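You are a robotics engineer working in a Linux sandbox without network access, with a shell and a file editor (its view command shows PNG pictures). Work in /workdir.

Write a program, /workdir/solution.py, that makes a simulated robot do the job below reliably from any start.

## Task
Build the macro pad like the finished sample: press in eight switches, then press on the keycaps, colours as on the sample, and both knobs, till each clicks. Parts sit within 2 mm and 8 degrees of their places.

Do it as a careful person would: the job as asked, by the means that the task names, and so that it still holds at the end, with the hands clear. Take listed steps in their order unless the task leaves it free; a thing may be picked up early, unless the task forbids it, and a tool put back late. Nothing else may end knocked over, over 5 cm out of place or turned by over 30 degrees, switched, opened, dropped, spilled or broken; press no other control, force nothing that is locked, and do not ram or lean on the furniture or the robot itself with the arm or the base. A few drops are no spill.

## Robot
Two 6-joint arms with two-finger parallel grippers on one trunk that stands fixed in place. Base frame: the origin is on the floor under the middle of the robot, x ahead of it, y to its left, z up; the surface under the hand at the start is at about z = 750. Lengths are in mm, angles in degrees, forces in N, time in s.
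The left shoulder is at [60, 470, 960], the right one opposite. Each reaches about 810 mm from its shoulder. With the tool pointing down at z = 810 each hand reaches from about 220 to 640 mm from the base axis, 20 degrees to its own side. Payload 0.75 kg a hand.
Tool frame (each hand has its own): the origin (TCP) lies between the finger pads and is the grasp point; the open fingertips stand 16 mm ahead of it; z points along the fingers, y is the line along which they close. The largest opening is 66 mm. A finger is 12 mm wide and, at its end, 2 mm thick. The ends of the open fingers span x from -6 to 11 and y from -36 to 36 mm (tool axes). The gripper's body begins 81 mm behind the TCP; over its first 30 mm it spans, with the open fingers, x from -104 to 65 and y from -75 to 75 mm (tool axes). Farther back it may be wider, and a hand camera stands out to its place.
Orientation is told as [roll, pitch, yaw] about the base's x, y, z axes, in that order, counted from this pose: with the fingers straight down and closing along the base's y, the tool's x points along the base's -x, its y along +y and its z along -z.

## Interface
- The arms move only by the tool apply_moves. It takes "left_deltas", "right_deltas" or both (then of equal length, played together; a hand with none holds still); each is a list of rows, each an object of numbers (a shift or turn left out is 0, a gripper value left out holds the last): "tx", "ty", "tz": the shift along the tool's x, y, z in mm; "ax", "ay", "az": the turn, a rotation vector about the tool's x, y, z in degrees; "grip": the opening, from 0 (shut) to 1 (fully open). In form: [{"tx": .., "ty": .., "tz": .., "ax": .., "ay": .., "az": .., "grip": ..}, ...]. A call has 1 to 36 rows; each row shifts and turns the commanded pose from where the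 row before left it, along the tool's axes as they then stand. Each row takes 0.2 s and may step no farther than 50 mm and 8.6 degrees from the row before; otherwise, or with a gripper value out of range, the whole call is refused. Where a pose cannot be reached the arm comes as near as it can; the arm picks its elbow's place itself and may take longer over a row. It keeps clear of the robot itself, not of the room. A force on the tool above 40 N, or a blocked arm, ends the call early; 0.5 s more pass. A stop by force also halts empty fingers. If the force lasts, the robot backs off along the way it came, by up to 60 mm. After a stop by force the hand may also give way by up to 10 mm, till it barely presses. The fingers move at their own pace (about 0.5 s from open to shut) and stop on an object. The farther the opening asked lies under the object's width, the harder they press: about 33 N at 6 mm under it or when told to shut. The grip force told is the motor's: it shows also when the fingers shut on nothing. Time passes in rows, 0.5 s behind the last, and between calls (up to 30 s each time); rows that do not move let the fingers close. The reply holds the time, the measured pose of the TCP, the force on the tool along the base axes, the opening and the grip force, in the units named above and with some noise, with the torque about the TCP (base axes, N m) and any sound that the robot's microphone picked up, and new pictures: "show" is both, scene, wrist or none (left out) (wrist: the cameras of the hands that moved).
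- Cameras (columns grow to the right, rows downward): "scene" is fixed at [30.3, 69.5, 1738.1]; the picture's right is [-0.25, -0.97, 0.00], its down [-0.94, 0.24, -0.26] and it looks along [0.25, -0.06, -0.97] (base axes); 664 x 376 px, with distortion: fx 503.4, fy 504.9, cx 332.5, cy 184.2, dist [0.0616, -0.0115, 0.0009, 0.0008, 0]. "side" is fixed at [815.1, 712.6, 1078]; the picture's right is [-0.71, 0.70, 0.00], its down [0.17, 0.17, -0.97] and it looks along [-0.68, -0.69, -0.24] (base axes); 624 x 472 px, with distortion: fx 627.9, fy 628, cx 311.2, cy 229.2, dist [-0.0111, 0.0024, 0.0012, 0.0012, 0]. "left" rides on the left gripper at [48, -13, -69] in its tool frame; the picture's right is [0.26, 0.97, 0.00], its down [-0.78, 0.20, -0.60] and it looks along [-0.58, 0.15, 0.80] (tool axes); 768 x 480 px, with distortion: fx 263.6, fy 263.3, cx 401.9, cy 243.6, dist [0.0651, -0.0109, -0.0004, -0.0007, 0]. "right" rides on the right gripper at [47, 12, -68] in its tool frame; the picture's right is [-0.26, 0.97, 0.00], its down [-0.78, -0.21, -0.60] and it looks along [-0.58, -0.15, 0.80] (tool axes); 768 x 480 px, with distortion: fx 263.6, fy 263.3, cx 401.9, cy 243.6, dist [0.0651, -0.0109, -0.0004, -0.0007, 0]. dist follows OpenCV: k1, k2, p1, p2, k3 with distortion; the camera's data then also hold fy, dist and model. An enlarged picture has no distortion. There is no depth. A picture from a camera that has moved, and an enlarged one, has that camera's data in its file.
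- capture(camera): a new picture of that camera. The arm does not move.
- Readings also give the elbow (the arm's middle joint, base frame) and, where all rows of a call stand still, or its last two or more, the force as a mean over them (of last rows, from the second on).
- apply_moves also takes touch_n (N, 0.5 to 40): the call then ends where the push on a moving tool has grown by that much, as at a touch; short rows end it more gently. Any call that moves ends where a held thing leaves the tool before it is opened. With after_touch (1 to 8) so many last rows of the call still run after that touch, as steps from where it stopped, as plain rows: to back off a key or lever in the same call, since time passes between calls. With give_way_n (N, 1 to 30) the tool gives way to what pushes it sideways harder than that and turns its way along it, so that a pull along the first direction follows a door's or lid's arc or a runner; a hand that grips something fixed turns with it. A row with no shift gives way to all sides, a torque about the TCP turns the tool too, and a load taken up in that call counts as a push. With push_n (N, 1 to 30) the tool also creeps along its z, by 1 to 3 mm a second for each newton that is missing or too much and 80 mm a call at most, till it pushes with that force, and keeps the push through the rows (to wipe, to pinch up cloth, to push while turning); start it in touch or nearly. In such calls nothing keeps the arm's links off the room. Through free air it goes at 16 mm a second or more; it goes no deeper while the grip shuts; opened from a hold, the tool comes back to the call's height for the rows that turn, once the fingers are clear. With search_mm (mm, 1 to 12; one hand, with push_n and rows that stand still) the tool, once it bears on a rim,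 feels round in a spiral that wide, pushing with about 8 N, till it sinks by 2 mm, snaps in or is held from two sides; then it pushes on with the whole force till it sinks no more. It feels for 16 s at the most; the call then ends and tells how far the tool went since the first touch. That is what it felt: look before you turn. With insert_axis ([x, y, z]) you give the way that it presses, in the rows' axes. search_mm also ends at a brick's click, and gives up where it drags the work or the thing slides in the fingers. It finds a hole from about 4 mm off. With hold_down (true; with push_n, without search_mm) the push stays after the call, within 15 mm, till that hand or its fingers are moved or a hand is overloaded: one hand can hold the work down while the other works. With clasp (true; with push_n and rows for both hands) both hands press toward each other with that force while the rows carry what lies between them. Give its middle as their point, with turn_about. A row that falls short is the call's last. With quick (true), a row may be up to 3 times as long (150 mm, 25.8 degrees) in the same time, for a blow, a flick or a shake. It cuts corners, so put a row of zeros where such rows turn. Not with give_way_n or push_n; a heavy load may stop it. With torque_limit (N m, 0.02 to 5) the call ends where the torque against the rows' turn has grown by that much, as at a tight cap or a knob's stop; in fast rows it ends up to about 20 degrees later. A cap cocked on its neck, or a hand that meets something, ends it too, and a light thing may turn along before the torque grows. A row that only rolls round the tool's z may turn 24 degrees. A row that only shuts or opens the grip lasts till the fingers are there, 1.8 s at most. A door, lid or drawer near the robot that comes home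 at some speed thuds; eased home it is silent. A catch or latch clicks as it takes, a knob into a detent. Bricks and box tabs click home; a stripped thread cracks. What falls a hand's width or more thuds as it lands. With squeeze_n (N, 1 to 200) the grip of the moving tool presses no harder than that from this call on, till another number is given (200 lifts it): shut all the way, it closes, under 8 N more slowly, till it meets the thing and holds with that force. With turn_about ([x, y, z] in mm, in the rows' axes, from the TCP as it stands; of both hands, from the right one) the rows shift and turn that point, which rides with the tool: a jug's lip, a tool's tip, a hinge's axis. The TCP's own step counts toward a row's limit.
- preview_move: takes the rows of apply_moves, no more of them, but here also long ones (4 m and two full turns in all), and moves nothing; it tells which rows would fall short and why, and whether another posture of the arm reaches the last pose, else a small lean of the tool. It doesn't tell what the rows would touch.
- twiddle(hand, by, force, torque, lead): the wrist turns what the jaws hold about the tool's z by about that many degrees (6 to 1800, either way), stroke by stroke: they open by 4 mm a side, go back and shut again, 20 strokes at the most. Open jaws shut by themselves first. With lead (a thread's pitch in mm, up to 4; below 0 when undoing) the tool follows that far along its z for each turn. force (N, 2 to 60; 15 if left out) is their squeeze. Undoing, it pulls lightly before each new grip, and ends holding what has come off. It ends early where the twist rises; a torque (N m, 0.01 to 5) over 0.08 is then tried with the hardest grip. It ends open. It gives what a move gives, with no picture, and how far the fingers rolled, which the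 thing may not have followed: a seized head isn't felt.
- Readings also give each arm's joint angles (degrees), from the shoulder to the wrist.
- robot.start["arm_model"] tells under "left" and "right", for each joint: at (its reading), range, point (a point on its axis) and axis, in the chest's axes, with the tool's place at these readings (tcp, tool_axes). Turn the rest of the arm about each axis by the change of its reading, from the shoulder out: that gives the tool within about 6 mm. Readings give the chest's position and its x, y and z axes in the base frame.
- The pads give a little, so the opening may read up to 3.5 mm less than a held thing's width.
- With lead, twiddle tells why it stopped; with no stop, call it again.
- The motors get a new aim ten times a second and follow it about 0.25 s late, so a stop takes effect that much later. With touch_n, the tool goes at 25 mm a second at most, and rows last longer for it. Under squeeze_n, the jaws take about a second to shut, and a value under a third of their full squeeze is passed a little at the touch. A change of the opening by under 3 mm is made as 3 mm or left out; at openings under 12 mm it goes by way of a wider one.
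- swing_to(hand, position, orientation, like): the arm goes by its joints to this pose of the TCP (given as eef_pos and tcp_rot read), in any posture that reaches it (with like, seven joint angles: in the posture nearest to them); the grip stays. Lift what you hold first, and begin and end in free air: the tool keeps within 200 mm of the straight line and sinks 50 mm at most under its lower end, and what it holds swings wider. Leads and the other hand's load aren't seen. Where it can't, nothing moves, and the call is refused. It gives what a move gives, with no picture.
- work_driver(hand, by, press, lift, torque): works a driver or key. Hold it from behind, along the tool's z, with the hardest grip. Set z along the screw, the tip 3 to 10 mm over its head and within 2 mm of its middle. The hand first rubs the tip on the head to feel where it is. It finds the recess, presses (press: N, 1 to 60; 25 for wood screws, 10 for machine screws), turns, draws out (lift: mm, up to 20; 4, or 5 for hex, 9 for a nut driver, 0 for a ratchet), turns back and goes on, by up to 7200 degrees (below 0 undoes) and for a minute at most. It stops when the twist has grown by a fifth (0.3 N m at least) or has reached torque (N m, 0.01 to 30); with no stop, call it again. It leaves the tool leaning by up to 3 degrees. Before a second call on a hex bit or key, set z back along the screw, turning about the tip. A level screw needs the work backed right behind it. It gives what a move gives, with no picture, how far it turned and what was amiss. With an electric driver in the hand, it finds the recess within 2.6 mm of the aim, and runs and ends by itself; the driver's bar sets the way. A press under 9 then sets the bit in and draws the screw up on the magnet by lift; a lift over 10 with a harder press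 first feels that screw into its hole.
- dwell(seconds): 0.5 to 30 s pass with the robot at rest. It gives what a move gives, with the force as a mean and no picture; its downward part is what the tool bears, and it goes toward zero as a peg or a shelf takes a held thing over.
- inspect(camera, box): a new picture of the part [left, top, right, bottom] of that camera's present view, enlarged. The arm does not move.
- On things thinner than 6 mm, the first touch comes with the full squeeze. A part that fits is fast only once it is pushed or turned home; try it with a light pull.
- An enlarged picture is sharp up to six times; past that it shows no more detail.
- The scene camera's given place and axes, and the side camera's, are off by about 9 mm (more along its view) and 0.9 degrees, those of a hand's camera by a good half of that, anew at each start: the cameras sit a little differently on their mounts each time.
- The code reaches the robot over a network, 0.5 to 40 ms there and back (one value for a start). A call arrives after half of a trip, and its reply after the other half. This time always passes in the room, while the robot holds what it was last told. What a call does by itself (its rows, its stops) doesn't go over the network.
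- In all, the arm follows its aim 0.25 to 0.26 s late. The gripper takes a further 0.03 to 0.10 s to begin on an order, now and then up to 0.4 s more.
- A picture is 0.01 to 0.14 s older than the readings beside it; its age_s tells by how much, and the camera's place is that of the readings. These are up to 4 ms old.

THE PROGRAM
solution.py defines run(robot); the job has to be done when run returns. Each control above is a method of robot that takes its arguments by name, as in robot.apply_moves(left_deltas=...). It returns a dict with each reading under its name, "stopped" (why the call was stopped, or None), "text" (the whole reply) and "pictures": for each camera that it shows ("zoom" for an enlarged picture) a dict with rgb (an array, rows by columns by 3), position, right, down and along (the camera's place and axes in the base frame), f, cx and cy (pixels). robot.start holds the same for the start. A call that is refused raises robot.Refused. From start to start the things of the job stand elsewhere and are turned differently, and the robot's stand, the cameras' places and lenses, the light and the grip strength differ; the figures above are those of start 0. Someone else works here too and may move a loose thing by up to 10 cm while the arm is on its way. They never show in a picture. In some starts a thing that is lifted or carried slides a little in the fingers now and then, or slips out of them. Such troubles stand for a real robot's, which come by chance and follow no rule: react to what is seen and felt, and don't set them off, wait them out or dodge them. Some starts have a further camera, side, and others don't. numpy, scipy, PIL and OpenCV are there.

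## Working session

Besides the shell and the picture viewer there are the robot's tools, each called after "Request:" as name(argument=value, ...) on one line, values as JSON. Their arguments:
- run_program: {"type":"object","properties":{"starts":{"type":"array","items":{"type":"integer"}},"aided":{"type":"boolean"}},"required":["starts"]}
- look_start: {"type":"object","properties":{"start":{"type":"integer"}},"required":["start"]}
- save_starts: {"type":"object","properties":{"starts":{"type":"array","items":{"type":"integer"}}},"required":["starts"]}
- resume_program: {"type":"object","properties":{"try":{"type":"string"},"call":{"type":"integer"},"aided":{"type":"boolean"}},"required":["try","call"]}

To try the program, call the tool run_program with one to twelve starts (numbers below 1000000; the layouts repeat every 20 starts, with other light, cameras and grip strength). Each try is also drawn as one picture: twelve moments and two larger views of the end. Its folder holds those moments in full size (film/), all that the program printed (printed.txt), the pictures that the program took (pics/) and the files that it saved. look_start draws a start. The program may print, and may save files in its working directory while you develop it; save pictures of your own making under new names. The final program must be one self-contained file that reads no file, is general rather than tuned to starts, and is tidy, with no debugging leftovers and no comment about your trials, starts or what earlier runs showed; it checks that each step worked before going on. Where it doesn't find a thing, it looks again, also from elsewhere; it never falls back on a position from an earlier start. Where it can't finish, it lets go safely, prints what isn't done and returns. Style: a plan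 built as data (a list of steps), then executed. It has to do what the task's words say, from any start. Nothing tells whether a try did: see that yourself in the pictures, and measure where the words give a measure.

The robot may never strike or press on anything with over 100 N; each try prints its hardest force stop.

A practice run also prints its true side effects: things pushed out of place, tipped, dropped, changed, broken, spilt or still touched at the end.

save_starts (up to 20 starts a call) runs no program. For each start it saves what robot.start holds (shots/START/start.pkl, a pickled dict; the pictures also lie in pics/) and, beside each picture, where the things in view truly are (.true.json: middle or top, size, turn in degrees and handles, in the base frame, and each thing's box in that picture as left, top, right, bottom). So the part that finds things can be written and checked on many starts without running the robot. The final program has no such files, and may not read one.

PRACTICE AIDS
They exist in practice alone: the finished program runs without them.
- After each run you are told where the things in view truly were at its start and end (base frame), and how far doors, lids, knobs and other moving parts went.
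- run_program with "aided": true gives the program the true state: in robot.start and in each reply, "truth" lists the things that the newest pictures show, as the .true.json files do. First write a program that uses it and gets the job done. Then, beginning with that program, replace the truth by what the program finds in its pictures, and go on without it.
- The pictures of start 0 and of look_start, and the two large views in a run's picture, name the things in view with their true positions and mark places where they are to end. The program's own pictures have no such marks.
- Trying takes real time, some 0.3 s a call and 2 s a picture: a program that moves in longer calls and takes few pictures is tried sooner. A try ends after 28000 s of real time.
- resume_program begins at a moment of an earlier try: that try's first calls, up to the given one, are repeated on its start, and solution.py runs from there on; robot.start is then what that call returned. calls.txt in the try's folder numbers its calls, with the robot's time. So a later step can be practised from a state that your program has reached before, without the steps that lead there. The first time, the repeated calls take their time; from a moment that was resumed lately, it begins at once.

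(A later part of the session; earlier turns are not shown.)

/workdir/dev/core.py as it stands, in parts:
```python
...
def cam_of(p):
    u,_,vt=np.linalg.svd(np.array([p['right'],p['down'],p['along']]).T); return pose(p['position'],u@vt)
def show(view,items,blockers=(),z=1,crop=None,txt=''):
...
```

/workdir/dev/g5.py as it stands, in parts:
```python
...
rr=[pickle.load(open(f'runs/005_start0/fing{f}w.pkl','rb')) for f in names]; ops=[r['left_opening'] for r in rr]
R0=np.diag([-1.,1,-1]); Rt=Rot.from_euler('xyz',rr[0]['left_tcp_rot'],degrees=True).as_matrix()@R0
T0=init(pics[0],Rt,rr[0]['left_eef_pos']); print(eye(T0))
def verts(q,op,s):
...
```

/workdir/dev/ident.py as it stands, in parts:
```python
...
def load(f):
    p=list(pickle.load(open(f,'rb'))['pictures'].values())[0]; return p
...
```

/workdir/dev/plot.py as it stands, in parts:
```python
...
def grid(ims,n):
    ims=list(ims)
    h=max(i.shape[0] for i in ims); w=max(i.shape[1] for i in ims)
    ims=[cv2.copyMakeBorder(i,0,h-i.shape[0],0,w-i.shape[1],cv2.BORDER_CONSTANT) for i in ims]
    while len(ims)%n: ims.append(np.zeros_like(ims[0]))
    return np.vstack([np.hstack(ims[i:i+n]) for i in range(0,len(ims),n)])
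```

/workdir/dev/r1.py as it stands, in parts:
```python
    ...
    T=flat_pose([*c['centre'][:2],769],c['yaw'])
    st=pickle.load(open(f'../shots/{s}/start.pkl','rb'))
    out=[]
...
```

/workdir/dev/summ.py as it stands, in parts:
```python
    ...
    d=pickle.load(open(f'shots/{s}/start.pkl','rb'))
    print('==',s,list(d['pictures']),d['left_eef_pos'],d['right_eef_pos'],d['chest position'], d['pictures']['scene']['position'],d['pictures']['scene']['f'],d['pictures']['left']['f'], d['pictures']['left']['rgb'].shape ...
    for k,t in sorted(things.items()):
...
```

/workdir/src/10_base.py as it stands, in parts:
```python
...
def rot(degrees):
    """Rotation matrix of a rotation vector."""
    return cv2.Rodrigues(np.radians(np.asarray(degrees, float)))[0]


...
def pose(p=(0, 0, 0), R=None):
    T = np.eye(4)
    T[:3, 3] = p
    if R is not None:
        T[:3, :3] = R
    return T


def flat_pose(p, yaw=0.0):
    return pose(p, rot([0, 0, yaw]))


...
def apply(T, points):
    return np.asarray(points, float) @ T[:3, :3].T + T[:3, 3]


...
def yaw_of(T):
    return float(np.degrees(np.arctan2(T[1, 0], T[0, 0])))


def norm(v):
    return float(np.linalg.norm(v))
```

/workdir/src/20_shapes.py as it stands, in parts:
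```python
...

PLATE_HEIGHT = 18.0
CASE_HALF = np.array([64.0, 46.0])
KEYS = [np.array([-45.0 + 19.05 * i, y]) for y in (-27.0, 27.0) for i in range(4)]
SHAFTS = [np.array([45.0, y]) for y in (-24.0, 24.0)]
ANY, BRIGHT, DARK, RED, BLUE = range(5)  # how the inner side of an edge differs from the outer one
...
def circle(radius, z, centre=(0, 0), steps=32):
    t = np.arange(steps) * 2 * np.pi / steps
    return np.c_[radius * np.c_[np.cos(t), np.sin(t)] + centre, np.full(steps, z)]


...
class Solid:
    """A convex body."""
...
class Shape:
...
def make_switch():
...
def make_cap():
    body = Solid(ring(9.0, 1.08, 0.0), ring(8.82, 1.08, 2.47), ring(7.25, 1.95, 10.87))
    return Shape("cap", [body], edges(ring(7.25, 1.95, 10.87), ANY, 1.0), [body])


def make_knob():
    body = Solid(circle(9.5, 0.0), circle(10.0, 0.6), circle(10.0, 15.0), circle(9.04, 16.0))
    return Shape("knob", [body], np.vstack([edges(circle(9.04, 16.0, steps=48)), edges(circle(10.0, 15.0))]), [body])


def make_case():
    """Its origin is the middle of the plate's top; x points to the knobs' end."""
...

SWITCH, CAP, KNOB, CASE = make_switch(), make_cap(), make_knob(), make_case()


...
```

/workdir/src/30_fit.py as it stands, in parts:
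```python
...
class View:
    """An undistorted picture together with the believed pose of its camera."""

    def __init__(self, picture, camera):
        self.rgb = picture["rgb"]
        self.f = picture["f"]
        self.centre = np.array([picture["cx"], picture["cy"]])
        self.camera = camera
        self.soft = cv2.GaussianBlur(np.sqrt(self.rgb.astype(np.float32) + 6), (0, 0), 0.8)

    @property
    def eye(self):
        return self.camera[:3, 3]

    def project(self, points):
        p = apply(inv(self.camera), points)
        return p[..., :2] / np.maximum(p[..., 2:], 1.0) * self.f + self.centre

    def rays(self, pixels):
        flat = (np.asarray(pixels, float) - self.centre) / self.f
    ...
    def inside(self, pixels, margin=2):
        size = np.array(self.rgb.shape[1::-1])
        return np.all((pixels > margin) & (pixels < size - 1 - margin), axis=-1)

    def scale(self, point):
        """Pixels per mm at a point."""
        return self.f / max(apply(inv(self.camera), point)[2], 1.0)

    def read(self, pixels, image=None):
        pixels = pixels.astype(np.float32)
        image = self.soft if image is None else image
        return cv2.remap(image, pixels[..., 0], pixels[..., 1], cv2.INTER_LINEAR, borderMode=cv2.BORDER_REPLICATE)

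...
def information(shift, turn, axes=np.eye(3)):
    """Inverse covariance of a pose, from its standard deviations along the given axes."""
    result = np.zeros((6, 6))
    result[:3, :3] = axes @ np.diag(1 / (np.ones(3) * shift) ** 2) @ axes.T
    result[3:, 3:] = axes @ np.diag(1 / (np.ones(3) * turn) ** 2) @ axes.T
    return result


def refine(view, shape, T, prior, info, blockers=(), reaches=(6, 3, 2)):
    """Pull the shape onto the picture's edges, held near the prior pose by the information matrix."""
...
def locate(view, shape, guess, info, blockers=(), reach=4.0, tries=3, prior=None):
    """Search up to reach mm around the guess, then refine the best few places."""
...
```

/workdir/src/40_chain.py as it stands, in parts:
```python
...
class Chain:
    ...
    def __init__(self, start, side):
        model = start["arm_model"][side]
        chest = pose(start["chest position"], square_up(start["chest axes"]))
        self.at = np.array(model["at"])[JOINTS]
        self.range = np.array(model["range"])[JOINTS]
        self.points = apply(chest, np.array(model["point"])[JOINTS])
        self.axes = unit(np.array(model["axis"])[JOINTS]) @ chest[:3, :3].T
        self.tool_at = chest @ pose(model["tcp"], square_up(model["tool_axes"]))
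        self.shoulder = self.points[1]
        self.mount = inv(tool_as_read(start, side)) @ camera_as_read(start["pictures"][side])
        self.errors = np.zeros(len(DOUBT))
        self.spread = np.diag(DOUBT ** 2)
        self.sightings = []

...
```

Request:
run_program(starts=[0])

```text
start 0: the program ran to its end; ended at 344 s after 318 calls; force stops 0; side effects: none; picture: runs/015_start0/film.png
truly, at the start (base frame, mm): macro pad case middle [411.0, 113.0, 765.0], turned -81.0 degrees; key switch middle [257.0, 90.0, 758.0], turned 14.0 degrees; red blank keycap middle [359.0, -159.0, 755.0], turned 97.0 degrees; key switch middle [248.0, 283.0, 758.0], turned -62.0 degrees; white blank keycap middle [293.0, -94.0, 760.0], turned -177.0 degrees; key switch middle [467.0, 324.0, 758.0], turned 106.0 degrees; teal blank keycap middle [286.0, -225.0, 755.0], turned 29.0 degrees; key switch middle [494.0, 133.0, 758.0], turned 38.0 degrees; yellow blank keycap middle [290.0, 239.0, 755.0], turned 11.0 degrees; key switch middle [441.0, 219.0, 758.0], turned 11.0 degrees; teal blank keycap middle [260.0, 46.0, 755.0], turned 174.0 degrees; key switch middle [310.0, 357.0, 758.0], turned 115.0 degrees; yellow blank keycap middle [351.0, -203.0, 755.0], turned -147.0 degrees; key switch middle [256.0, 432.0, 758.0], turned 20.0 degrees; white blank keycap middle [357.0, 214.0, 755.0], turned -72.0 degrees; key switch middle [226.0, 379.0, 758.0], turned 21.0 degrees
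truly, at the end (base frame, mm): macro pad case middle [408.0, 115.0, 765.0], turned -83.0 degrees; key switch middle [257.0, 90.0, 758.0], turned 14.0 degrees; red blank keycap middle [359.0, -159.0, 755.0], turned 97.0 degrees; key switch middle [248.0, 283.0, 758.0], turned -62.0 degrees; white blank keycap middle [293.0, -94.0, 760.0], turned -177.0 degrees; key switch middle [380.0, 119.0, 771.0], turned 7.0 degrees; teal blank keycap middle [286.0, -225.0, 755.0], turned 29.0 degrees; key switch middle [378.0, 138.0, 771.0], turned -83.0 degrees; yellow blank keycap middle [378.0, 138.0, 779.0], turned -83.0 degrees; key switch middle [375.0, 157.0, 771.0], turned -83.0 degrees; teal blank keycap middle [375.0, 157.0, 779.0], turned 99.0 degrees; key switch middle [310.0, 357.0, 758.0], turned 115.0 degrees; yellow blank keycap middle [351.0, -203.0, 755.0], turned -147.0 degrees; key switch middle [256.0, 432.0, 758.0], turned 20.0 degrees; white blank keycap middle [380.0, 119.0, 779.0], turned -172.0 degrees; key switch middle [226.0, 379.0, 758.0], turned 21.0 degrees
```

```bash
cd /workdir; f=$(ls -d runs/* | tail -1); echo $f; grep -E "^(=====|F |P |   RESULT|   TUG|   in case|lined|closed|held|\[)" $f/log.txt | cut -c1-140
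```

```text
runs/015_start0
===== (441, 229)
closed 14.7 18.8 
held [ 3.5  -0.06 18.5 ] [0.14 0.13 0.03]
lined [1.05 0.2 ] tries 7.1 h 3.128922404347918 rot err [-0.15  0.1   0.83] [[ 0.12  2.48  0.6   0.31  0.23  0.13]
F 0 44.8 at [1.27 0.19 4.99] [-0.6  0.6  8.8]
F 3 45.7 at [1.17 0.21 4.89] [-1.8  1.7  9.7] 14.7 None 
F 6 46.6 at [1.19 0.3  4.69] [-1.2  1.8 11.2] 14.7 None 
   in case [0.01 0.51 5.63] slid [ 0.54 -0.17 -0.96]
   RESULT (0, 0, 0) [-0.66  0.38  3.36] [ 0.15  0.59 -0.23] []
P 3 58.6 at [0.59 0.41 1.04] [-1.7  1.9  7.1] None 
P 6 59.5 at [0.84 0.45 0.92] [-3.7  3.2  9.7] None 
P 9 60.5 at [0.52 0.19 0.16] [-2.3  3.  10.2] None heard: snap
   RESULT (0, 0, 0) [-0.27  0.04  1.51] [ 0.12  0.33 -0.15] ['heard: snap']
===== (495, 144)
closed 14.7 18.8 
held [ 4.28 -0.04 18.29] [0.47 0.83 0.24]
lined [-0.52  0.03] tries 5.1 h 2.4996917823634703 rot err [-0.32  0.05  0.68] [[ 0.12  2.71  0.64  0.15  0.25  0.02]
F 0 88.3 at [ 0.09 -0.36  4.06] [-0.2  0.8  4.4]
F 3 89.3 at [ 0.22 -0.24  3.97] [-2.2  2.6  8.2] 14.7 None 
F 6 90.2 at [ 0.34 -1.01  2.15] [ 3.4 -2.7  5.2] 14.7 None 
   in case [-0.52 -0.28  3.33] slid [ 0.51 -0.08 -1.  ]
   RESULT (0, 0, 0) [0.52 0.06 2.78] [ 0.06 -3.4   0.03] []
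P 3 100.2 at [ 1.04 -0.06  1.05] [-3.7  4.3  5.1] None 
P 6 101.2 at [ 0.6   0.02 -0.06] [ 3.2 -2.4  7.9] None heard: snap
   RESULT (0, 0, 0) [-0.24 -0.1   1.39] [0.18 0.22 0.23] ['heard: snap']
===== (467, 334)
closed 14.7 19.3 
held [ 2.53 -0.09 16.97] [0.05 0.38 0.07]
lined [ 0.01 -0.41] tries 2.0 h 2.1696195490486616 rot err [-0.19  0.03  0.2 ] [[ 0.17  2.65  0.72  0.21  0.02 -0.01]
F 0 122.6 at [ 0.23 -0.49  4.12] [-2.2  3.5  5.6]
F 3 123.5 at [ 0.17 -0.6   3.83] [-4.2  4.3  9.5] 14.7 None 
F 6 124.4 at [ 0.33 -0.83  3.63] [-3.7  4.3  8.4] 14.7 None 
   in case [-0.42  0.07  4.49] slid [ 0.51 -0.09 -0.86]
   RESULT (0, 0, 0) [0.49 0.03 2.38] [ 0.12 -3.44 -0.03] []
P 3 136.2 at [-0.85 -0.81  0.97] [-2.7  2.6  4.9] None 
P 6 137.1 at [-0.65 -1.    0.74] [-2.1  2.3  9.4] None 
P 9 138.0 at [-0.65 -1.    0.54] [-0.9  1.4 11.7] None 
P 12 139.0 at [-0.96 -0.84 -0.13] [ 3.2 -3.1 16.6] None heard: snap
   RESULT (0, 0, 0) [-0.57  0.15  1.46] [0.26 0.25 0.1 ] ['heard: snap']
===== cap 1
closed 16.8 19.0 
held [ 3.37 -0.1  16.66] [-1.85  1.01  0.34]
lined [1.32 0.36] tries 7.1 h 3.150265312797387 rot err [-0.67  0.13  0.62] [[ 0.1   2.49  0.58  0.21  0.1   0.25]
F 0 169.0 at [-0.05 -0.9   2.46] [-2.4  3.1  2.3]
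F 2 169.9 at [-0.09 -1.15  1.66] [-0.4  0.4  4.1] 16.4 None 
F 3 170.8 at [ 0.25 -0.96  1.47] [-0.3  2.7  7. ] 16.4 None 
   in case [-0.7  -0.28  2.2 ] slid [ 0.43 -0.13 -0.62]
   RESULT (0, 0, 0) [-0.15  0.11  2.92] [-0.72 -1.48 -0.11] []
P 2 182.9 at [-0.1  -0.85  0.32] [-4.6  5.9  7.7] None 
P 4 183.9 at [-0.09 -0.75  0.22] [-0.8  0.6 10.4] None 
P 6 184.8 at [-0.09 -0.75  0.12] [-3.7  4.3 10.9] None 
P 8 185.7 at [-0.3  -0.64 -0.57] [-1.2 -0.2 10. ] None heard: snap
   RESULT [-0.35  0.12  1.14] [-0.94  0.64  0.11] ['heard: snap']
closed 16.8
[-0.57 -1.44  2.68] 16.8
[-0.84 -1.62  2.8 ] 16.8
[-0.84 -1.61  3.1 ] 16.8
[-0.76 -1.72  3.3 ] 16.8
[-0.95 -1.59  3.4 ] 16.8
   TUGGED [-0.34 -1.22  1.2 ] [-1.47  1.68  0.27] ['heard: snap']
===== cap 2
closed 16.1 33.2 
held [ 2.26 -0.11 17.73] [-0.08  1.15 -0.2 ]
lined [-0.46  0.01] tries 2.1 h 3.5364827934804453 rot err [-0.   -0.13  0.01] [[ 0.17  2.41  0.73  0.19  0.2   0.1 ]
F 0 215.8 at [-0.18 -1.26  2.81] [-1.8  1.5  1.6]
F 3 216.8 at [ 0.01 -1.4   1.21] [ 2.9 -3.2  2.6] 16.1 None 
F 6 217.7 at [-0.3  -1.52  0.52] [-1.7  1.7  7.2] 16.1 None 
F 9 218.6 at [ 0.01 -1.58 -0.37] [ 2.9 -4.1 13.6] 16.1 None heard: snap
   in case [ 0.04 -0.73 -0.65] slid [-0.43  0.03  0.31]
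   RESULT (0, 0, 0) [-1.98 -1.18  1.94] [-0.75  1.29  0.55] ['heard: snap']
===== cap 3
closed 16.4 33.2 
held [ 2.45 -0.2  15.86] [-4.65  1.11 -0.33]
lined [ 0.09 -0.42] tries 6.1 h 1.2795332529722145 rot err [0.3  0.27 0.54] [[ 0.17  2.56  0.67  0.15  0.58  0.14]
F 0 246.4 at [-0.66 -0.91  1.25] [-1.7  2.9  2.9]
F 3 247.3 at [-0.29 -0.8   0.43] [ 0.4 -0.1  7.6] 16.4 None 
F 6 248.3 at [-0.18 -0.78  0.24] [-0.5  1.9 10.8] 16.4 None 
F 9 249.2 at [-0.35 -0.66 -0.75] [ 2.2 -1.4 13.2] 16.4 None heard: snap
   in case [-0.97 -0.28  0.1 ] slid [ 0.35 -0.12 -0.66]
   RESULT (0, 0, 0) [-1.47 -0.15  1.28] [-0.64 -0.44  1.  ] ['heard: snap']
===== knob 0
closed 18.9 33.1 
held [ 4.11  0.03 18.8 ] [ 0.42 -0.57 -0.69]
lined [0.12 0.56] tries 5.1 h 3.0164856620632463 rot err [ 0.21 -0.27  0.24] [[ 0.17  2.34  0.75  0.15  0.17  0.06]
F 0 275.5 at [ 0.08 -0.11  9.45] [-4.5  3.4  5.4]
F 3 276.4 at [-0.08 -0.82  8.56] [-5.4  5.6  6.4] 18.9 None 
F 3 277.3 at [-0.08 -0.82  8.46] [-3.9  4.3  8.5] 18.9 None 
F 3 278.2 at [-0.2  -0.9   8.36] [-6.4  6.8  7.9] 18.9 None 
F 3 279.2 at [-0.2  -0.9   8.36] [-5.7  6.9  7.5] 18.9 None 
F 3 280.2 at [-0.1  -0.91  8.26] [-5.3  7.   9.5] 18.9 None 
F 3 281.1 at [-0.63 -1.27  5.1 ] [-0.5 -1.   2.3] 18.9 None 
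F 6 282.1 at [-1.13 -1.65  1.52] [ 1.6 -3.   3.5] 18.9 None 
F 9 283.0 at [-1.27 -1.93  0.42] [ 2.2 -2.1  9.2] 18.9 None 
F 12 283.9 at [-1.27 -1.93  0.22] [ 2.6 -3.3 13.5] 18.9 None 
F 16 284.8 at [-1.22 -1.91 -0.99] [ 2.4 -2.6 16.2] 18.9 None heard: snap
   in case [-1.65 -1.22  0.06] slid [ 0.2  -0.06 -0.99]
   RESULT (0, 0, 0) [-2.02 -1.1   0.88] [ 0.31 -0.09 -2.05] ['heard: snap']
===== knob 1
closed 0.0 26.0 
held [ 4.73 -3.7  18.26] [-0.27 -0.88  3.18]
lined [-0.29 -0.16] tries 4.1 h 2.739440383789315 rot err [0.07 0.26 0.12] [[ 0.17  2.26  0.71  0.21  0.44  0.06]
F 0 310.3 at [ 0.63  0.13 10.57] [-0.5  0.2  2.8]
F 3 311.2 at [0.2  0.11 8.41] [-3.   2.8  4.5] 0.0 None 
F 3 312.1 at [0.19 0.22 8.24] [-1.5  2.9  5.4] 0.0 None 
F 3 313.1 at [0.11 0.34 8.04] [-1.5  1.7  5. ] 0.0 None 
F 3 314.0 at [0.11 0.34 7.94] [-0.1  1.2  4.5] 0.0 None 
F 3 314.9 at [-0.28  0.4   7.94] [-1.6  2.   5.8] 0.0 None 
F 3 315.9 at [0.14 0.85 7.22] [ 3.1 -3.7  6.1] 0.0 None 
F 6 316.8 at [-0.44  1.35  5.8 ] [ 5.4 -5.7  7.4] 0.0 None 
F 9 317.7 at [-1.11  2.46  3.28] [ 5.7 -4.2  8.4] 0.0 None 
F 12 318.6 at [-2.13  4.16  0.23] [ 2.6 -2.1 10.5] 0.0 None 
F 16 319.6 at [-2.46  4.39 -0.8 ] [ 2.7 -2.4 16. ] 0.0 None 
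F 20 320.5 at [-2.26  4.6  -0.95] [ 8.9 -7.7 24.8] 0.0 None 
F 25 321.4 at [-2.26  4.6  -1.15] [ 6.3 -6.9 29.2] 0.0 None 
   in case [-1.03  6.32 -1.68] slid [-1.84  0.86  0.88]
   RESULT (0, 0, 0) [-1.38  3.88 -3.03] [ 0.66 -0.21 -3.34] []
P 3 333.7 at [-2.37 -0.17 -3.74] [-9.   8.3  2. ] None 
P 6 334.6 at [-3.58 -0.68 -8.24] [-5.   4.8  4.4] None 
P 9 335.5 at [ -4.12   0.18 -10.31] [ 3.9 -2.4  8. ] None 
P 12 336.5 at [ -5.25   1.72 -13.48] [ 4.8 -4.1 10.7] None 
P 16 337.4 at [ -6.68   3.57 -17.18] [ 7.3 -5.1 12.8] None 
P 20 338.3 at [ -6.95   4.13 -17.9 ] [-3.1  3.5 17.5] None 
P 25 339.2 at [ -6.71   4.3  -18.19] [ 5.4 -4.7 29.5] None 
P 30 340.2 at [ -6.66   4.42 -18.31] [  9.1 -10.1  35.4] None 
   RESULT (0, 0, 0) [-4.46  1.96  3.67] [ 1.21 -0.45 -0.12] []
```

```bash
cd /workdir/dev; cat > m2.py <<'E'
from core import *
ims=[]
for s in range(20):
    st=pickle.load(open(f'../shots/{s}/start.pkl','rb'))
    if 'side' in st['pictures']:
        im=cv2.resize(st['pictures']['side']['rgb'][...,::-1],(400,300),interpolation=cv2.INTER_AREA); cv2.putText(im,str(s),(3,18),0,.6,(0,255,255),2); ims.append(im)
    print(s,st['left_eef_pos'],st['left_tcp_rot'],st['right_eef_pos'],st['right_tcp_rot'],st['chest position'])
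cv2.imwrite('o.png',grid(ims,4))
m=st['arm_model']['left']; print(np.array(m['range'])); print(np.array(m['point'])); print(m['at'],m['tcp']); print(np.array(st['arm_model']['right']['range']).T)
E
python3 m2.py
```

```text
0 [305.0, 181.1, 1091.0] [0.5, 0.3, 0.0] [347.6, -66.0, 1025.3] [-0.7, 0.5, 0.1] [-0.0, -0.0, 959.9]
1 [331.6, 125.2, 1032.8] [0.7, 0.5, -0.1] [327.7, -133.4, 1024.5] [-0.6, 0.4, 0.1] [0.0, 0.1, 960.0]
2 [421.4, 317.2, 1059.7] [0.3, 0.5, -0.1] [352.8, -7.9, 962.8] [-0.6, 0.6, 0.1] [0.1, 0.1, 960.0]
3 [371.2, 193.1, 1025.1] [0.5, 0.5, -0.1] [280.0, -77.5, 1067.6] [-0.6, 0.3, 0.1] [0.1, 0.1, 960.0]
4 [397.0, 302.2, 1017.2] [0.3, 0.6, -0.1] [280.4, -72.5, 1083.9] [-0.6, 0.1, 0.0] [0.0, 0.1, 960.2]
5 [322.4, 311.3, 996.4] [0.3, 0.4, -0.1] [346.5, -72.7, 985.3] [-0.6, 0.4, 0.1] [0.1, -0.0, 960.1]
6 [376.3, 182.6, 1012.4] [0.4, 0.4, -0.1] [338.3, -103.6, 993.2] [-0.5, 0.4, 0.0] [-0.0, 0.0, 960.0]
7 [290.3, -4.5, 1038.2] [0.8, 0.4, -0.1] [367.0, -303.9, 1026.9] [-0.2, 0.5, 0.1] [0.1, -0.1, 960.1]
8 [353.7, 11.3, 962.7] [0.7, 0.5, 0.0] [425.3, -345.4, 1053.0] [-0.2, 0.5, 0.1] [-0.1, 0.1, 960.1]
9 [331.6, 124.7, 1004.9] [0.6, 0.4, -0.1] [329.2, -129.6, 1046.4] [-0.4, 0.5, 0.1] [0.1, -0.1, 959.9]
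10 [353.7, 2.4, 963.0] [0.8, 0.5, -0.2] [334.8, -332.7, 1007.6] [-0.3, 0.4, 0.1] [0.2, 0.0, 960.1]
11 [352.5, 31.8, 962.6] [0.7, 0.5, -0.1] [382.1, -424.1, 1046.3] [-0.1, 0.5, 0.1] [-0.1, 0.0, 960.1]
12 [332.2, 123.2, 1022.3] [0.6, 0.4, -0.1] [315.9, -160.3, 1089.0] [-0.4, 0.5, 0.1] [-0.0, -0.1, 959.9]
13 [324.6, 142.3, 1036.6] [0.6, 0.4, -0.1] [375.5, -184.9, 1021.3] [-0.5, 0.4, 0.0] [-0.1, 0.1, 960.0]
14 [370.8, 193.0, 987.4] [0.4, 0.4, -0.1] [328.1, -133.6, 1045.8] [-0.4, 0.4, 0.2] [-0.1, -0.1, 960.0]
15 [267.2, 114.5, 1069.6] [0.6, 0.3, -0.1] [325.7, -138.6, 989.9] [-0.5, 0.3, 0.1] [0.0, -0.1, 959.9]
16 [376.1, 466.7, 1039.2] [0.0, 0.5, -0.1] [353.5, -9.0, 961.6] [-0.8, 0.5, 0.1] [-0.0, -0.0, 959.9]
17 [283.3, 62.8, 1051.2] [0.7, 0.4, -0.1] [312.2, -166.9, 1072.8] [-0.5, 0.3, 0.1] [0.0, 0.1, 960.1]
18 [301.8, 186.3, 1093.7] [0.5, 0.3, -0.1] [280.0, -77.2, 1054.5] [-0.6, 0.4, 0.1] [-0.2, -0.1, 960.0]
19 [326.0, 138.7, 1060.1] [0.6, 0.4, -0.1] [315.8, -160.5, 1080.9] [-0.6, 0.4, 0.1] [-0.1, -0.0, 959.9]
[[-175.  175.]
 [-104.   70.]
 [   0.    0.]
 [   2.  178.]
 [-175.  175.]
 [-105.  126.]
 [-175.  175.]]
[[ 60.  470.  -48.1]
 [ 60.  470.    0. ]
 [ 60.  470.    0. ]
 [140.1 370.2 277.8]
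 [265.  214.6 292.6]
 [327.4 136.8 300. ]
 [326.6 137.9 195.2]]
[51.25, 13.51, 0.0, 72.24, -0.03, 94.96, 51.08] [326.0, 138.9, 100.2]
[[-175. -104.    0.    2. -175. -105. -175.]
 [ 175.   70.    0.  178.  175.  126.  175.]]
```

View /workdir/dev/o.png

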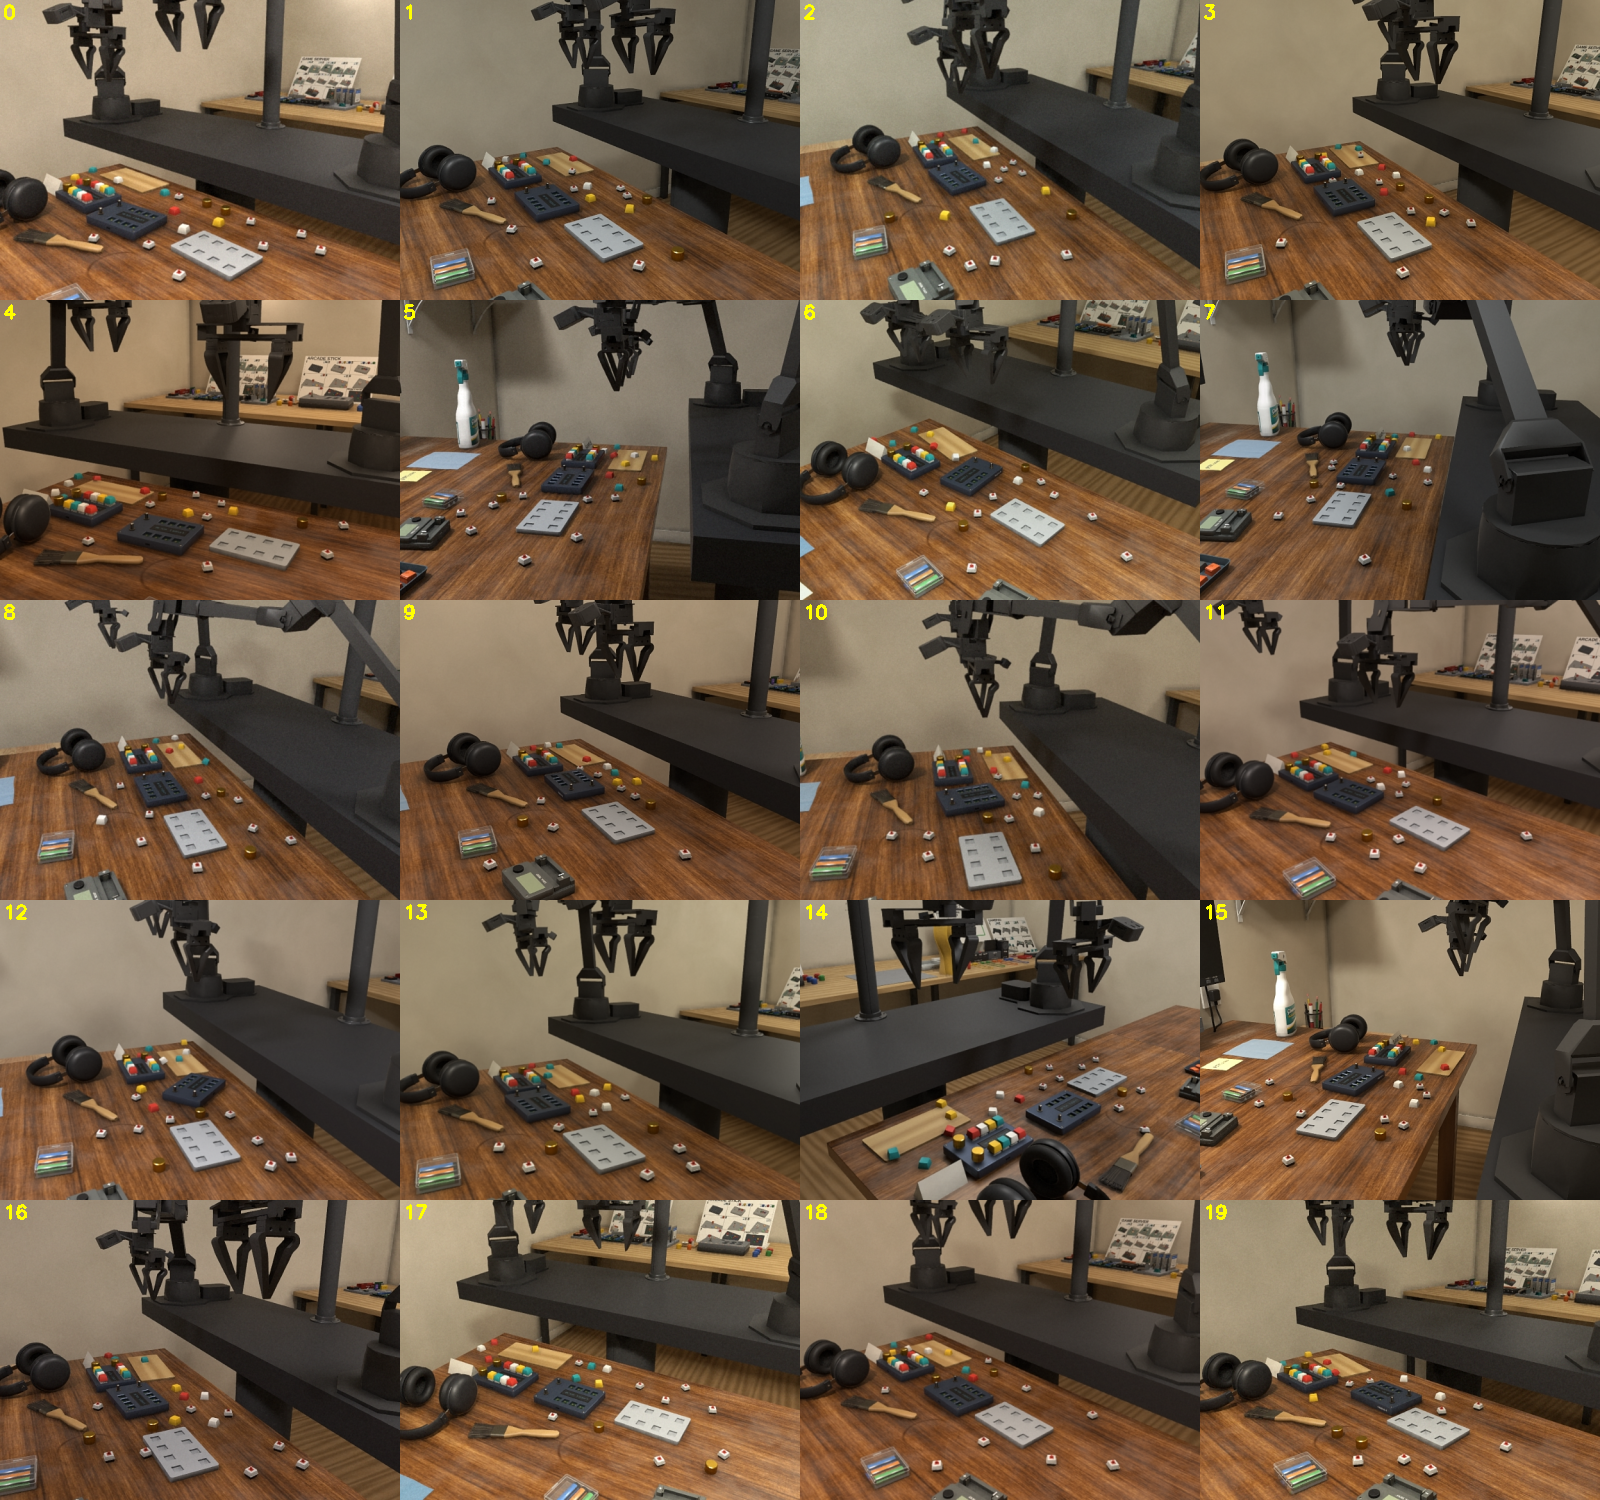

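```bash
cd /workdir/dev; cat > m3.py <<'E'
from core import *
st=pickle.load(open(f'../shots/0/start.pkl','rb'))
ims=[]
for cam in ('scene','side'):
    p=st['pictures'][cam]; v=View(p,cam_of(p)); im=cv2.resize(p['rgb'][...,::-1],None,fx=1.3,fy=1.3); im=np.clip(im.astype(float)**.7*255**.3*1.1,0,255).astype(np.uint8)
    for (x,z),c in zip(((140,860),(160,860),(180,860),(160,820)),((0,0,255),(0,255,0),(255,0,0),(0,255,255))):
        for y in range(-600,601,30):
            u=v.project(np.array([x,y,z],float))*1.3; cv2.circle(im,tuple(int(a) for a in u),1,c,-1)
    ims.append(im)
cv2.imwrite('o.png',grid(ims,2))
E
python3 m3.py; df -h /workdir | tail -1; du -sh /workdir/runs
```

```text
/dev/vda        252G  2.5G   79G   4% /
1001M	/workdir/runs
```

View /workdir/dev/o.png

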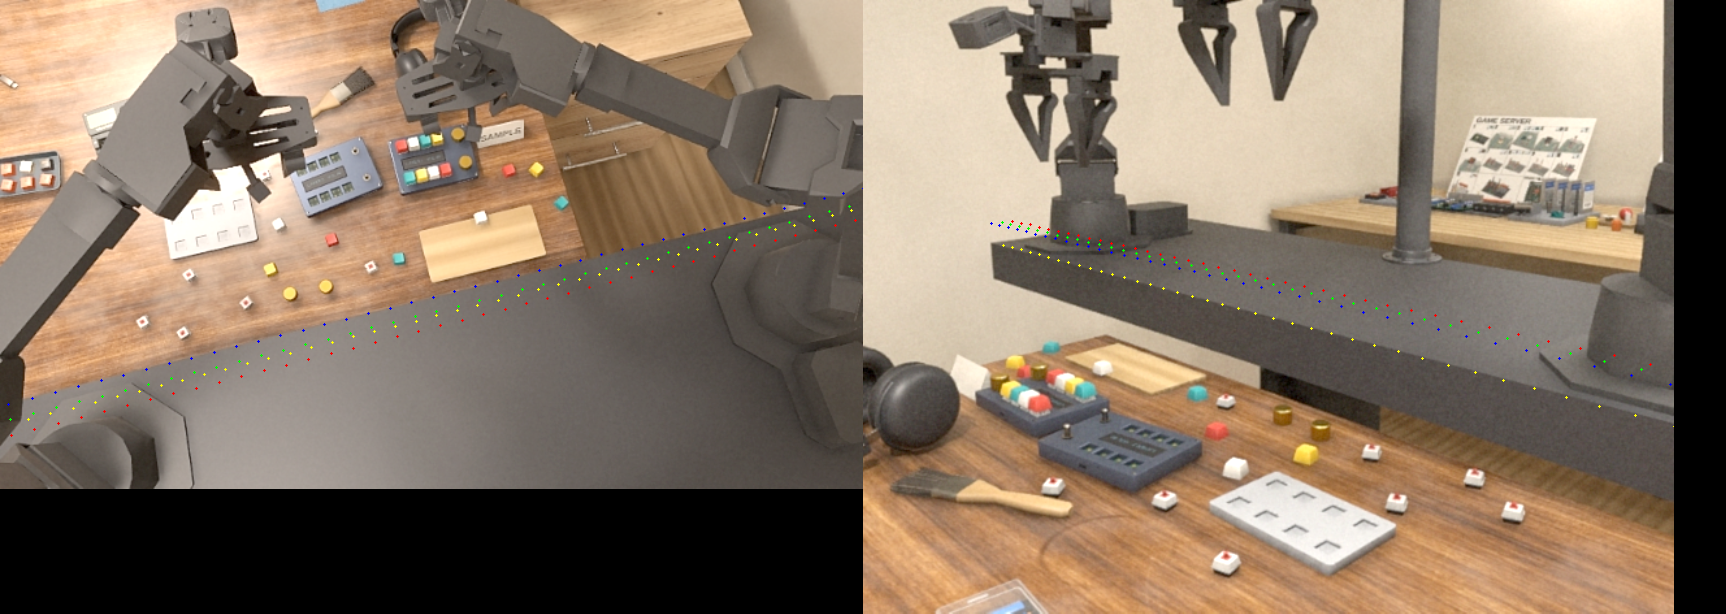

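```bash
cd /workdir; python3 - <<'E'
s=open('src/10_base.py').read()
s=s.replace('''def norm(v):''','''def wrap(degrees, period=360):
    return (degrees + period / 2) % period - period / 2


def box_corners(*spans):
    return np.array(list(itertools.product(*spans)), float)


def norm(v):''')
open('src/10_base.py','w').write(s)

s=open('src/20_shapes.py').read()
s=s.replace('''PLATE_HEIGHT = 18.0
''','''DESK = 750.0
PLATE_HEIGHT = 18.0
''')
s=s.replace('''SWITCH, CAP, KNOB, CASE = make_switch(), make_cap(), make_knob(), make_case()
''','''def make_sample():
    """The case with all its caps and knobs on."""
    tops = [Solid(apply(seat, shape.corners)) for shape in (CAP, KNOB) for seat in SEATS[shape]]
    return Shape("sample", CASE.solids + tops, CASE.creases[CASE.creases[:, 6] != DARK],
                 [top for top in tops if top.corners[:, 0].max() > 40])


SWITCH, CAP, KNOB, CASE = make_switch(), make_cap(), make_knob(), make_case()
SEATS = {SWITCH: [pose([*c, -5.0]) for c in KEYS], CAP: [pose([*c, 5.3]) for c in KEYS],
         KNOB: [pose([*c, 2.0]) for c in SHAFTS]}
SAMPLE = make_sample()
''')
open('src/20_shapes.py','w').write(s)

s=open('src/30_fit.py').read()
s=s.replace('''    @property
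    def eye(self):''','''    def reduced(self, point, scale):
        """The same view with no more than so many pixels per mm at a point."""
        share = scale / self.scale(point)
        if share > 0.9:
            return self
        rgb = cv2.resize(self.rgb, None, fx=share, fy=share, interpolation=cv2.INTER_AREA)
        cx, cy = (self.centre + 0.5) * share - 0.5
        return View({"rgb": rgb, "f": self.f * share, "cx": cx, "cy": cy}, self.camera)

    @property
    def eye(self):''')
open('src/30_fit.py','w').write(s)
E
cat > src/35_find.py <<'E'
# ---------------------------------------------------------------- finding things in pictures


class Map:
    """A view redrawn as if from straight above, true to scale at one level. Rows run along x, columns along y."""

    def __init__(self, view, centre, half, scale):
        x, y = (np.arange(-h, h, 1 / scale) for h in half)
        self.points = np.stack(np.meshgrid(x, y, [0.0], indexing="ij"), -1)[:, :, 0] + centre
        self.scale = scale
        view = view.reduced(centre, 1.4 * scale)
        pixels = view.project(self.points)
        self.valid = view.inside(pixels, 1)
        self.rgb = view.read(pixels, view.rgb).astype(np.float32)

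    def offsets(self, half):
        """The x and y (mm) of the cells of a square filter."""
        steps = np.arange(-int(half * self.scale), int(half * self.scale) + 1) / self.scale
        return np.stack(np.meshgrid(steps, steps, indexing="ij"), -1)

    def mean(self, image, mask):
        """The image's mean under a mask, for each place of the mask."""
        return cv2.filter2D(image, -1, (mask / mask.sum()).astype(np.float32), borderType=cv2.BORDER_REPLICATE)

    def peaks(self, merit, floor, spacing):
        """The cells where the merit is highest within spacing mm, best first."""
        size = 2 * int(spacing * self.scale) + 1
        tops = (merit == cv2.dilate(merit, np.ones((size, size)))) & (merit > floor) & self.valid
        return sorted(map(tuple, np.argwhere(tops)), key=lambda cell: -merit[cell])


def pad_guesses(view, centre):
    """Rough poses of whatever has a pad's blue rim."""
    top = Map(view, np.r_[centre[:2], DESK + PLATE_HEIGHT], (260, 340), 0.5)
    blueness = np.clip(np.log((top.rgb[..., 2] + 8) / (top.rgb[..., 0] + 8)), -0.4, 0.3) * top.valid
    yaws = np.arange(0, 180, 6)
    merits = []
    for yaw in yaws:
        beyond = (abs(top.offsets(100) @ rot([0, 0, yaw])[:2, :2]) - CASE_HALF).max(-1)
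        merits.append(top.mean(blueness, abs(beyond + 4) < 4) - top.mean(blueness, abs(beyond - 10) < 6))
    merits = np.array(merits)
    return [flat_pose(top.points[cell], yaws[merits[:, cell[0], cell[1]].argmax()])
            for cell in top.peaks(merits.max(0), 0.2, 40)[:4]]


def fit_pad(view, shape, guesses, blockers=(), reach=12.0):
    """Coarse to fine, so that the camera's pose may be some degrees off."""
    centre = guesses[0][:3, 3]
    coarse = view.reduced(centre, 1.0)
    fit = max((locate(coarse, shape, guess, information([15, 15, 8], [4, 4, 8]), blockers, reach) for guess in guesses),
              key=lambda f: f.score)
    for finer in dict.fromkeys([view.reduced(centre, 2.0), view]):
        fit = refine(finer, shape, fit.pose, fit.pose, information(10, 5), blockers)
    return fit


E
cd dev; cat > p1.py <<'E'
from core import *
ims=[]
for s in range(20):
    st=pickle.load(open(f'../shots/{s}/start.pkl','rb'))
    import json
    tr=[t for t in json.load(open(glob.glob(f'../shots/{s}/pics/*scene*.true.json')[0]))['things'] if 'case' in t['name']]
    for side in ('left','right'):
        p=dict(st['pictures'][side]); K=np.array([[p['f'],0,p['cx']],[0,p['fy'],p['cy']],[0,0,1]]); K2=K.copy(); K2[1,1]=p['f']
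        p['rgb']=cv2.undistort(p['rgb'],K,np.array(p['dist']),None,K2); v=View(p,cam_of(p))
        t=time.time(); G=pad_guesses(v,v.eye+[100,0,0]); t1=time.time()-t; items=[]; txt=''
        for g in G:
            try:
                fs={sh:fit_pad(v,sh,[g,g@flat_pose([0,0,0],180)]) for sh in (CASE,SAMPLE)}
            except Lost: continue
            sh=max(fs,key=lambda k:fs[k].score); f=fs[sh]
            txt+=f' {sh.name} {fs[CASE].score:.2f}/{fs[SAMPLE].score:.2f} {f.pose[:2,3].round()} {yaw_of(f.pose):.0f};'; items.append((sh,f.pose))
        print(s,side,tr and (tr[0]['centre'][:2],tr[0]['yaw']),f'{t1:.2f} {time.time()-t:.2f}',txt)
        if s<6: ims.append(show(v,items)[:300,130:660])
cv2.imwrite('o.png',grid(ims,3))
E
python3 p1.py
```

```text
0 left ([411.0, 113.0], -81.0) 0.19 0.46  case 0.69/0.51 [403.  89.] -81; sample 0.32/0.52 [397. -76.] -88;
0 right ([411.0, 113.0], -81.0) 0.18 0.59  case 0.68/0.35 [421. 107.] -86; sample 0.40/0.61 [398. -49.] -96; sample 0.19/0.28 [408.   6.] -111;
1 left ([505.0, 42.0], -92.0) 0.18 0.31  case 0.61/0.40 [493.  36.] -91;
1 right ([505.0, 42.0], -92.0) 0.18 0.30  sample 0.45/0.64 [ 496. -153.] -88;
2 left ([398.0, 114.0], -82.0) 0.17 0.54  case 0.61/0.42 [395. 100.] -81; sample 0.28/0.29 [369. 297.] -90; sample 0.20/0.31 [546. 544.] 177;
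2 right ([398.0, 114.0], -82.0) 0.18 0.60  case 0.70/0.46 [393. 106.] -83; sample 0.26/0.32 [415. -32.] -178; sample 0.20/0.39 [393.  -3.] -90;
3 left ([501.0, 86.0], -90.0) 0.18 0.72  case 0.33/0.32 [502.  78.] -92; sample 0.29/0.52 [ 502. -106.] -90; sample 0.18/0.29 [ 498. -148.] 94; sample 0.28/0.32 [474. 252.] 88;
3 right ([501.0, 86.0], -90.0) 0.19 0.32  sample 0.31/0.57 [ 527. -106.] -87;
4 left ([418.0, 154.0], -86.0) 0.19 0.33  case 0.66/0.43 [412. 169.] -86;
4 right ([418.0, 154.0], -86.0) 0.19 0.45  case 0.68/0.38 [429. 162.] -85; sample 0.37/0.54 [416. -37.] -88;
5 left ([445.0, 230.0], -90.0) 0.18 0.46  case 0.50/0.38 [436. 229.] -93; sample 0.18/0.39 [436.  50.] -91;
5 right ([445.0, 230.0], -90.0) 0.18 0.57  sample 0.21/0.34 [441.  64.] -89; case 0.43/0.32 [435. 240.] -91; sample 0.14/0.19 [442. 176.] -93;
6 left ([391.0, 165.0], -172.0) 0.18 0.45  case 0.76/0.43 [382. 137.] -171; sample 0.32/0.50 [449. -20.] -90;
6 right ([391.0, 165.0], -172.0) 0.18 0.44  sample 0.18/0.28 [446.   9.] -88; case 0.60/0.35 [386. 167.] -171;
7 left ([395.0, 30.0], -90.0) 0.18 0.57  case 0.68/0.46 [392.  27.] -90; sample 0.28/0.43 [ 400. -147.] -88; sample 0.29/0.32 [365. 198.] -88;
7 right ([395.0, 30.0], -90.0) 0.18 0.42  sample 0.39/0.62 [ 392. -146.] -90; case 0.41/0.30 [384.  29.] -89;
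8 left ([397.0, 84.0], -88.0) 0.18 0.58  case 0.70/0.47 [387.  83.] -91; sample 0.35/0.61 [385. -96.] -93; sample 0.16/0.30 [665. -49.] 87;
8 right ([397.0, 84.0], -88.0) 0.17 0.28  sample 0.35/0.48 [ 408. -111.] -89;
9 left ([430.0, 76.0], 89.0) 0.17 0.30  case 0.55/0.38 [440.  75.] 88;
9 right ([430.0, 76.0], 89.0) 0.17 0.42  case 0.70/0.40 [423.  73.] 85; sample 0.32/0.57 [434. -99.] -94;
10 left ([379.0, 10.0], 10.0) 0.18 0.58  case 0.80/0.51 [375.  11.] 13; sample 0.26/0.48 [ 406. -141.] -87; sample 0.26/0.26 [361. 206.] -89;
10 right ([379.0, 10.0], 10.0) 0.19 0.42  sample 0.32/0.60 [ 407. -149.] -88; case 0.41/0.28 [379.   3.] 11;
11 left ([453.0, 10.0], -83.0) 0.18 0.61  case 0.68/0.41 [438.   6.] -85; sample 0.17/0.24 [422. -43.] 88; sample 0.18/0.40 [ 434. -150.] -90;
11 right ([453.0, 10.0], -83.0) 0.18 0.32  sample 0.38/0.67 [ 462. -140.] -90;
12 left ([318.0, 114.0], 40.0) 0.19 0.58  case 0.75/0.44 [323. 120.] 45; sample 0.31/0.43 [420. -32.] -88; case 0.27/0.27 [372. 316.] 95;
12 right ([318.0, 114.0], 40.0) 0.18 0.32  sample 0.42/0.55 [371. -30.] -87;
13 left ([462.0, 51.0], -86.0) 0.18 0.31  case 0.57/0.38 [462.  63.] -91;
13 right ([462.0, 51.0], -86.0) 0.18 0.45  sample 0.35/0.49 [456. -95.] -89; case 0.45/0.33 [461.  47.] -86;
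14 left ([417.0, 91.0], -90.0) 0.19 0.61  case 0.68/0.47 [408.  99.] -90; case 0.25/0.24 [375. 268.] 90; sample 0.31/0.45 [396. -88.] -90;
14 right ([417.0, 91.0], -90.0) 0.19 0.47  case 0.68/0.38 [398.  93.] -88; sample 0.37/0.58 [389. -94.] -89;
15 left ([516.0, 142.0], -99.0) 0.19 0.32  case 0.70/0.49 [497. 141.] -95;
15 right ([516.0, 142.0], -99.0) 0.19 0.19 
16 left ([435.0, 153.0], -87.0) 0.20 0.49  case 0.53/0.35 [441. 132.] -84; sample 0.26/0.30 [428. 341.] 91;
16 right ([435.0, 153.0], -87.0) 0.20 0.49  case 0.55/0.28 [431. 144.] -86; sample 0.30/0.55 [454.  -5.] -89;
17 left ([495.0, 80.0], -90.0) 0.21 0.36  case 0.64/0.46 [495.  64.] -90;
17 right ([495.0, 80.0], -90.0) 0.19 0.33  sample 0.31/0.58 [516. -79.] -88;
18 left ([396.0, 164.0], -92.0) 0.20 0.50  case 0.74/0.51 [397. 163.] -92; sample 0.35/0.52 [408. -55.] -89;
18 right ([396.0, 164.0], -92.0) 0.19 0.49  case 0.63/0.37 [382. 169.] -91; sample 0.30/0.49 [392. -39.] -89;
19 left ([396.0, 119.0], 90.0) 0.20 0.49  case 0.69/0.46 [409. 137.] 89; sample 0.27/0.46 [468. -80.] -89;
19 right ([396.0, 119.0], 90.0) 0.20 0.50  case 0.68/0.49 [407. 121.] 87; sample 0.34/0.54 [457. -94.] -92;
```

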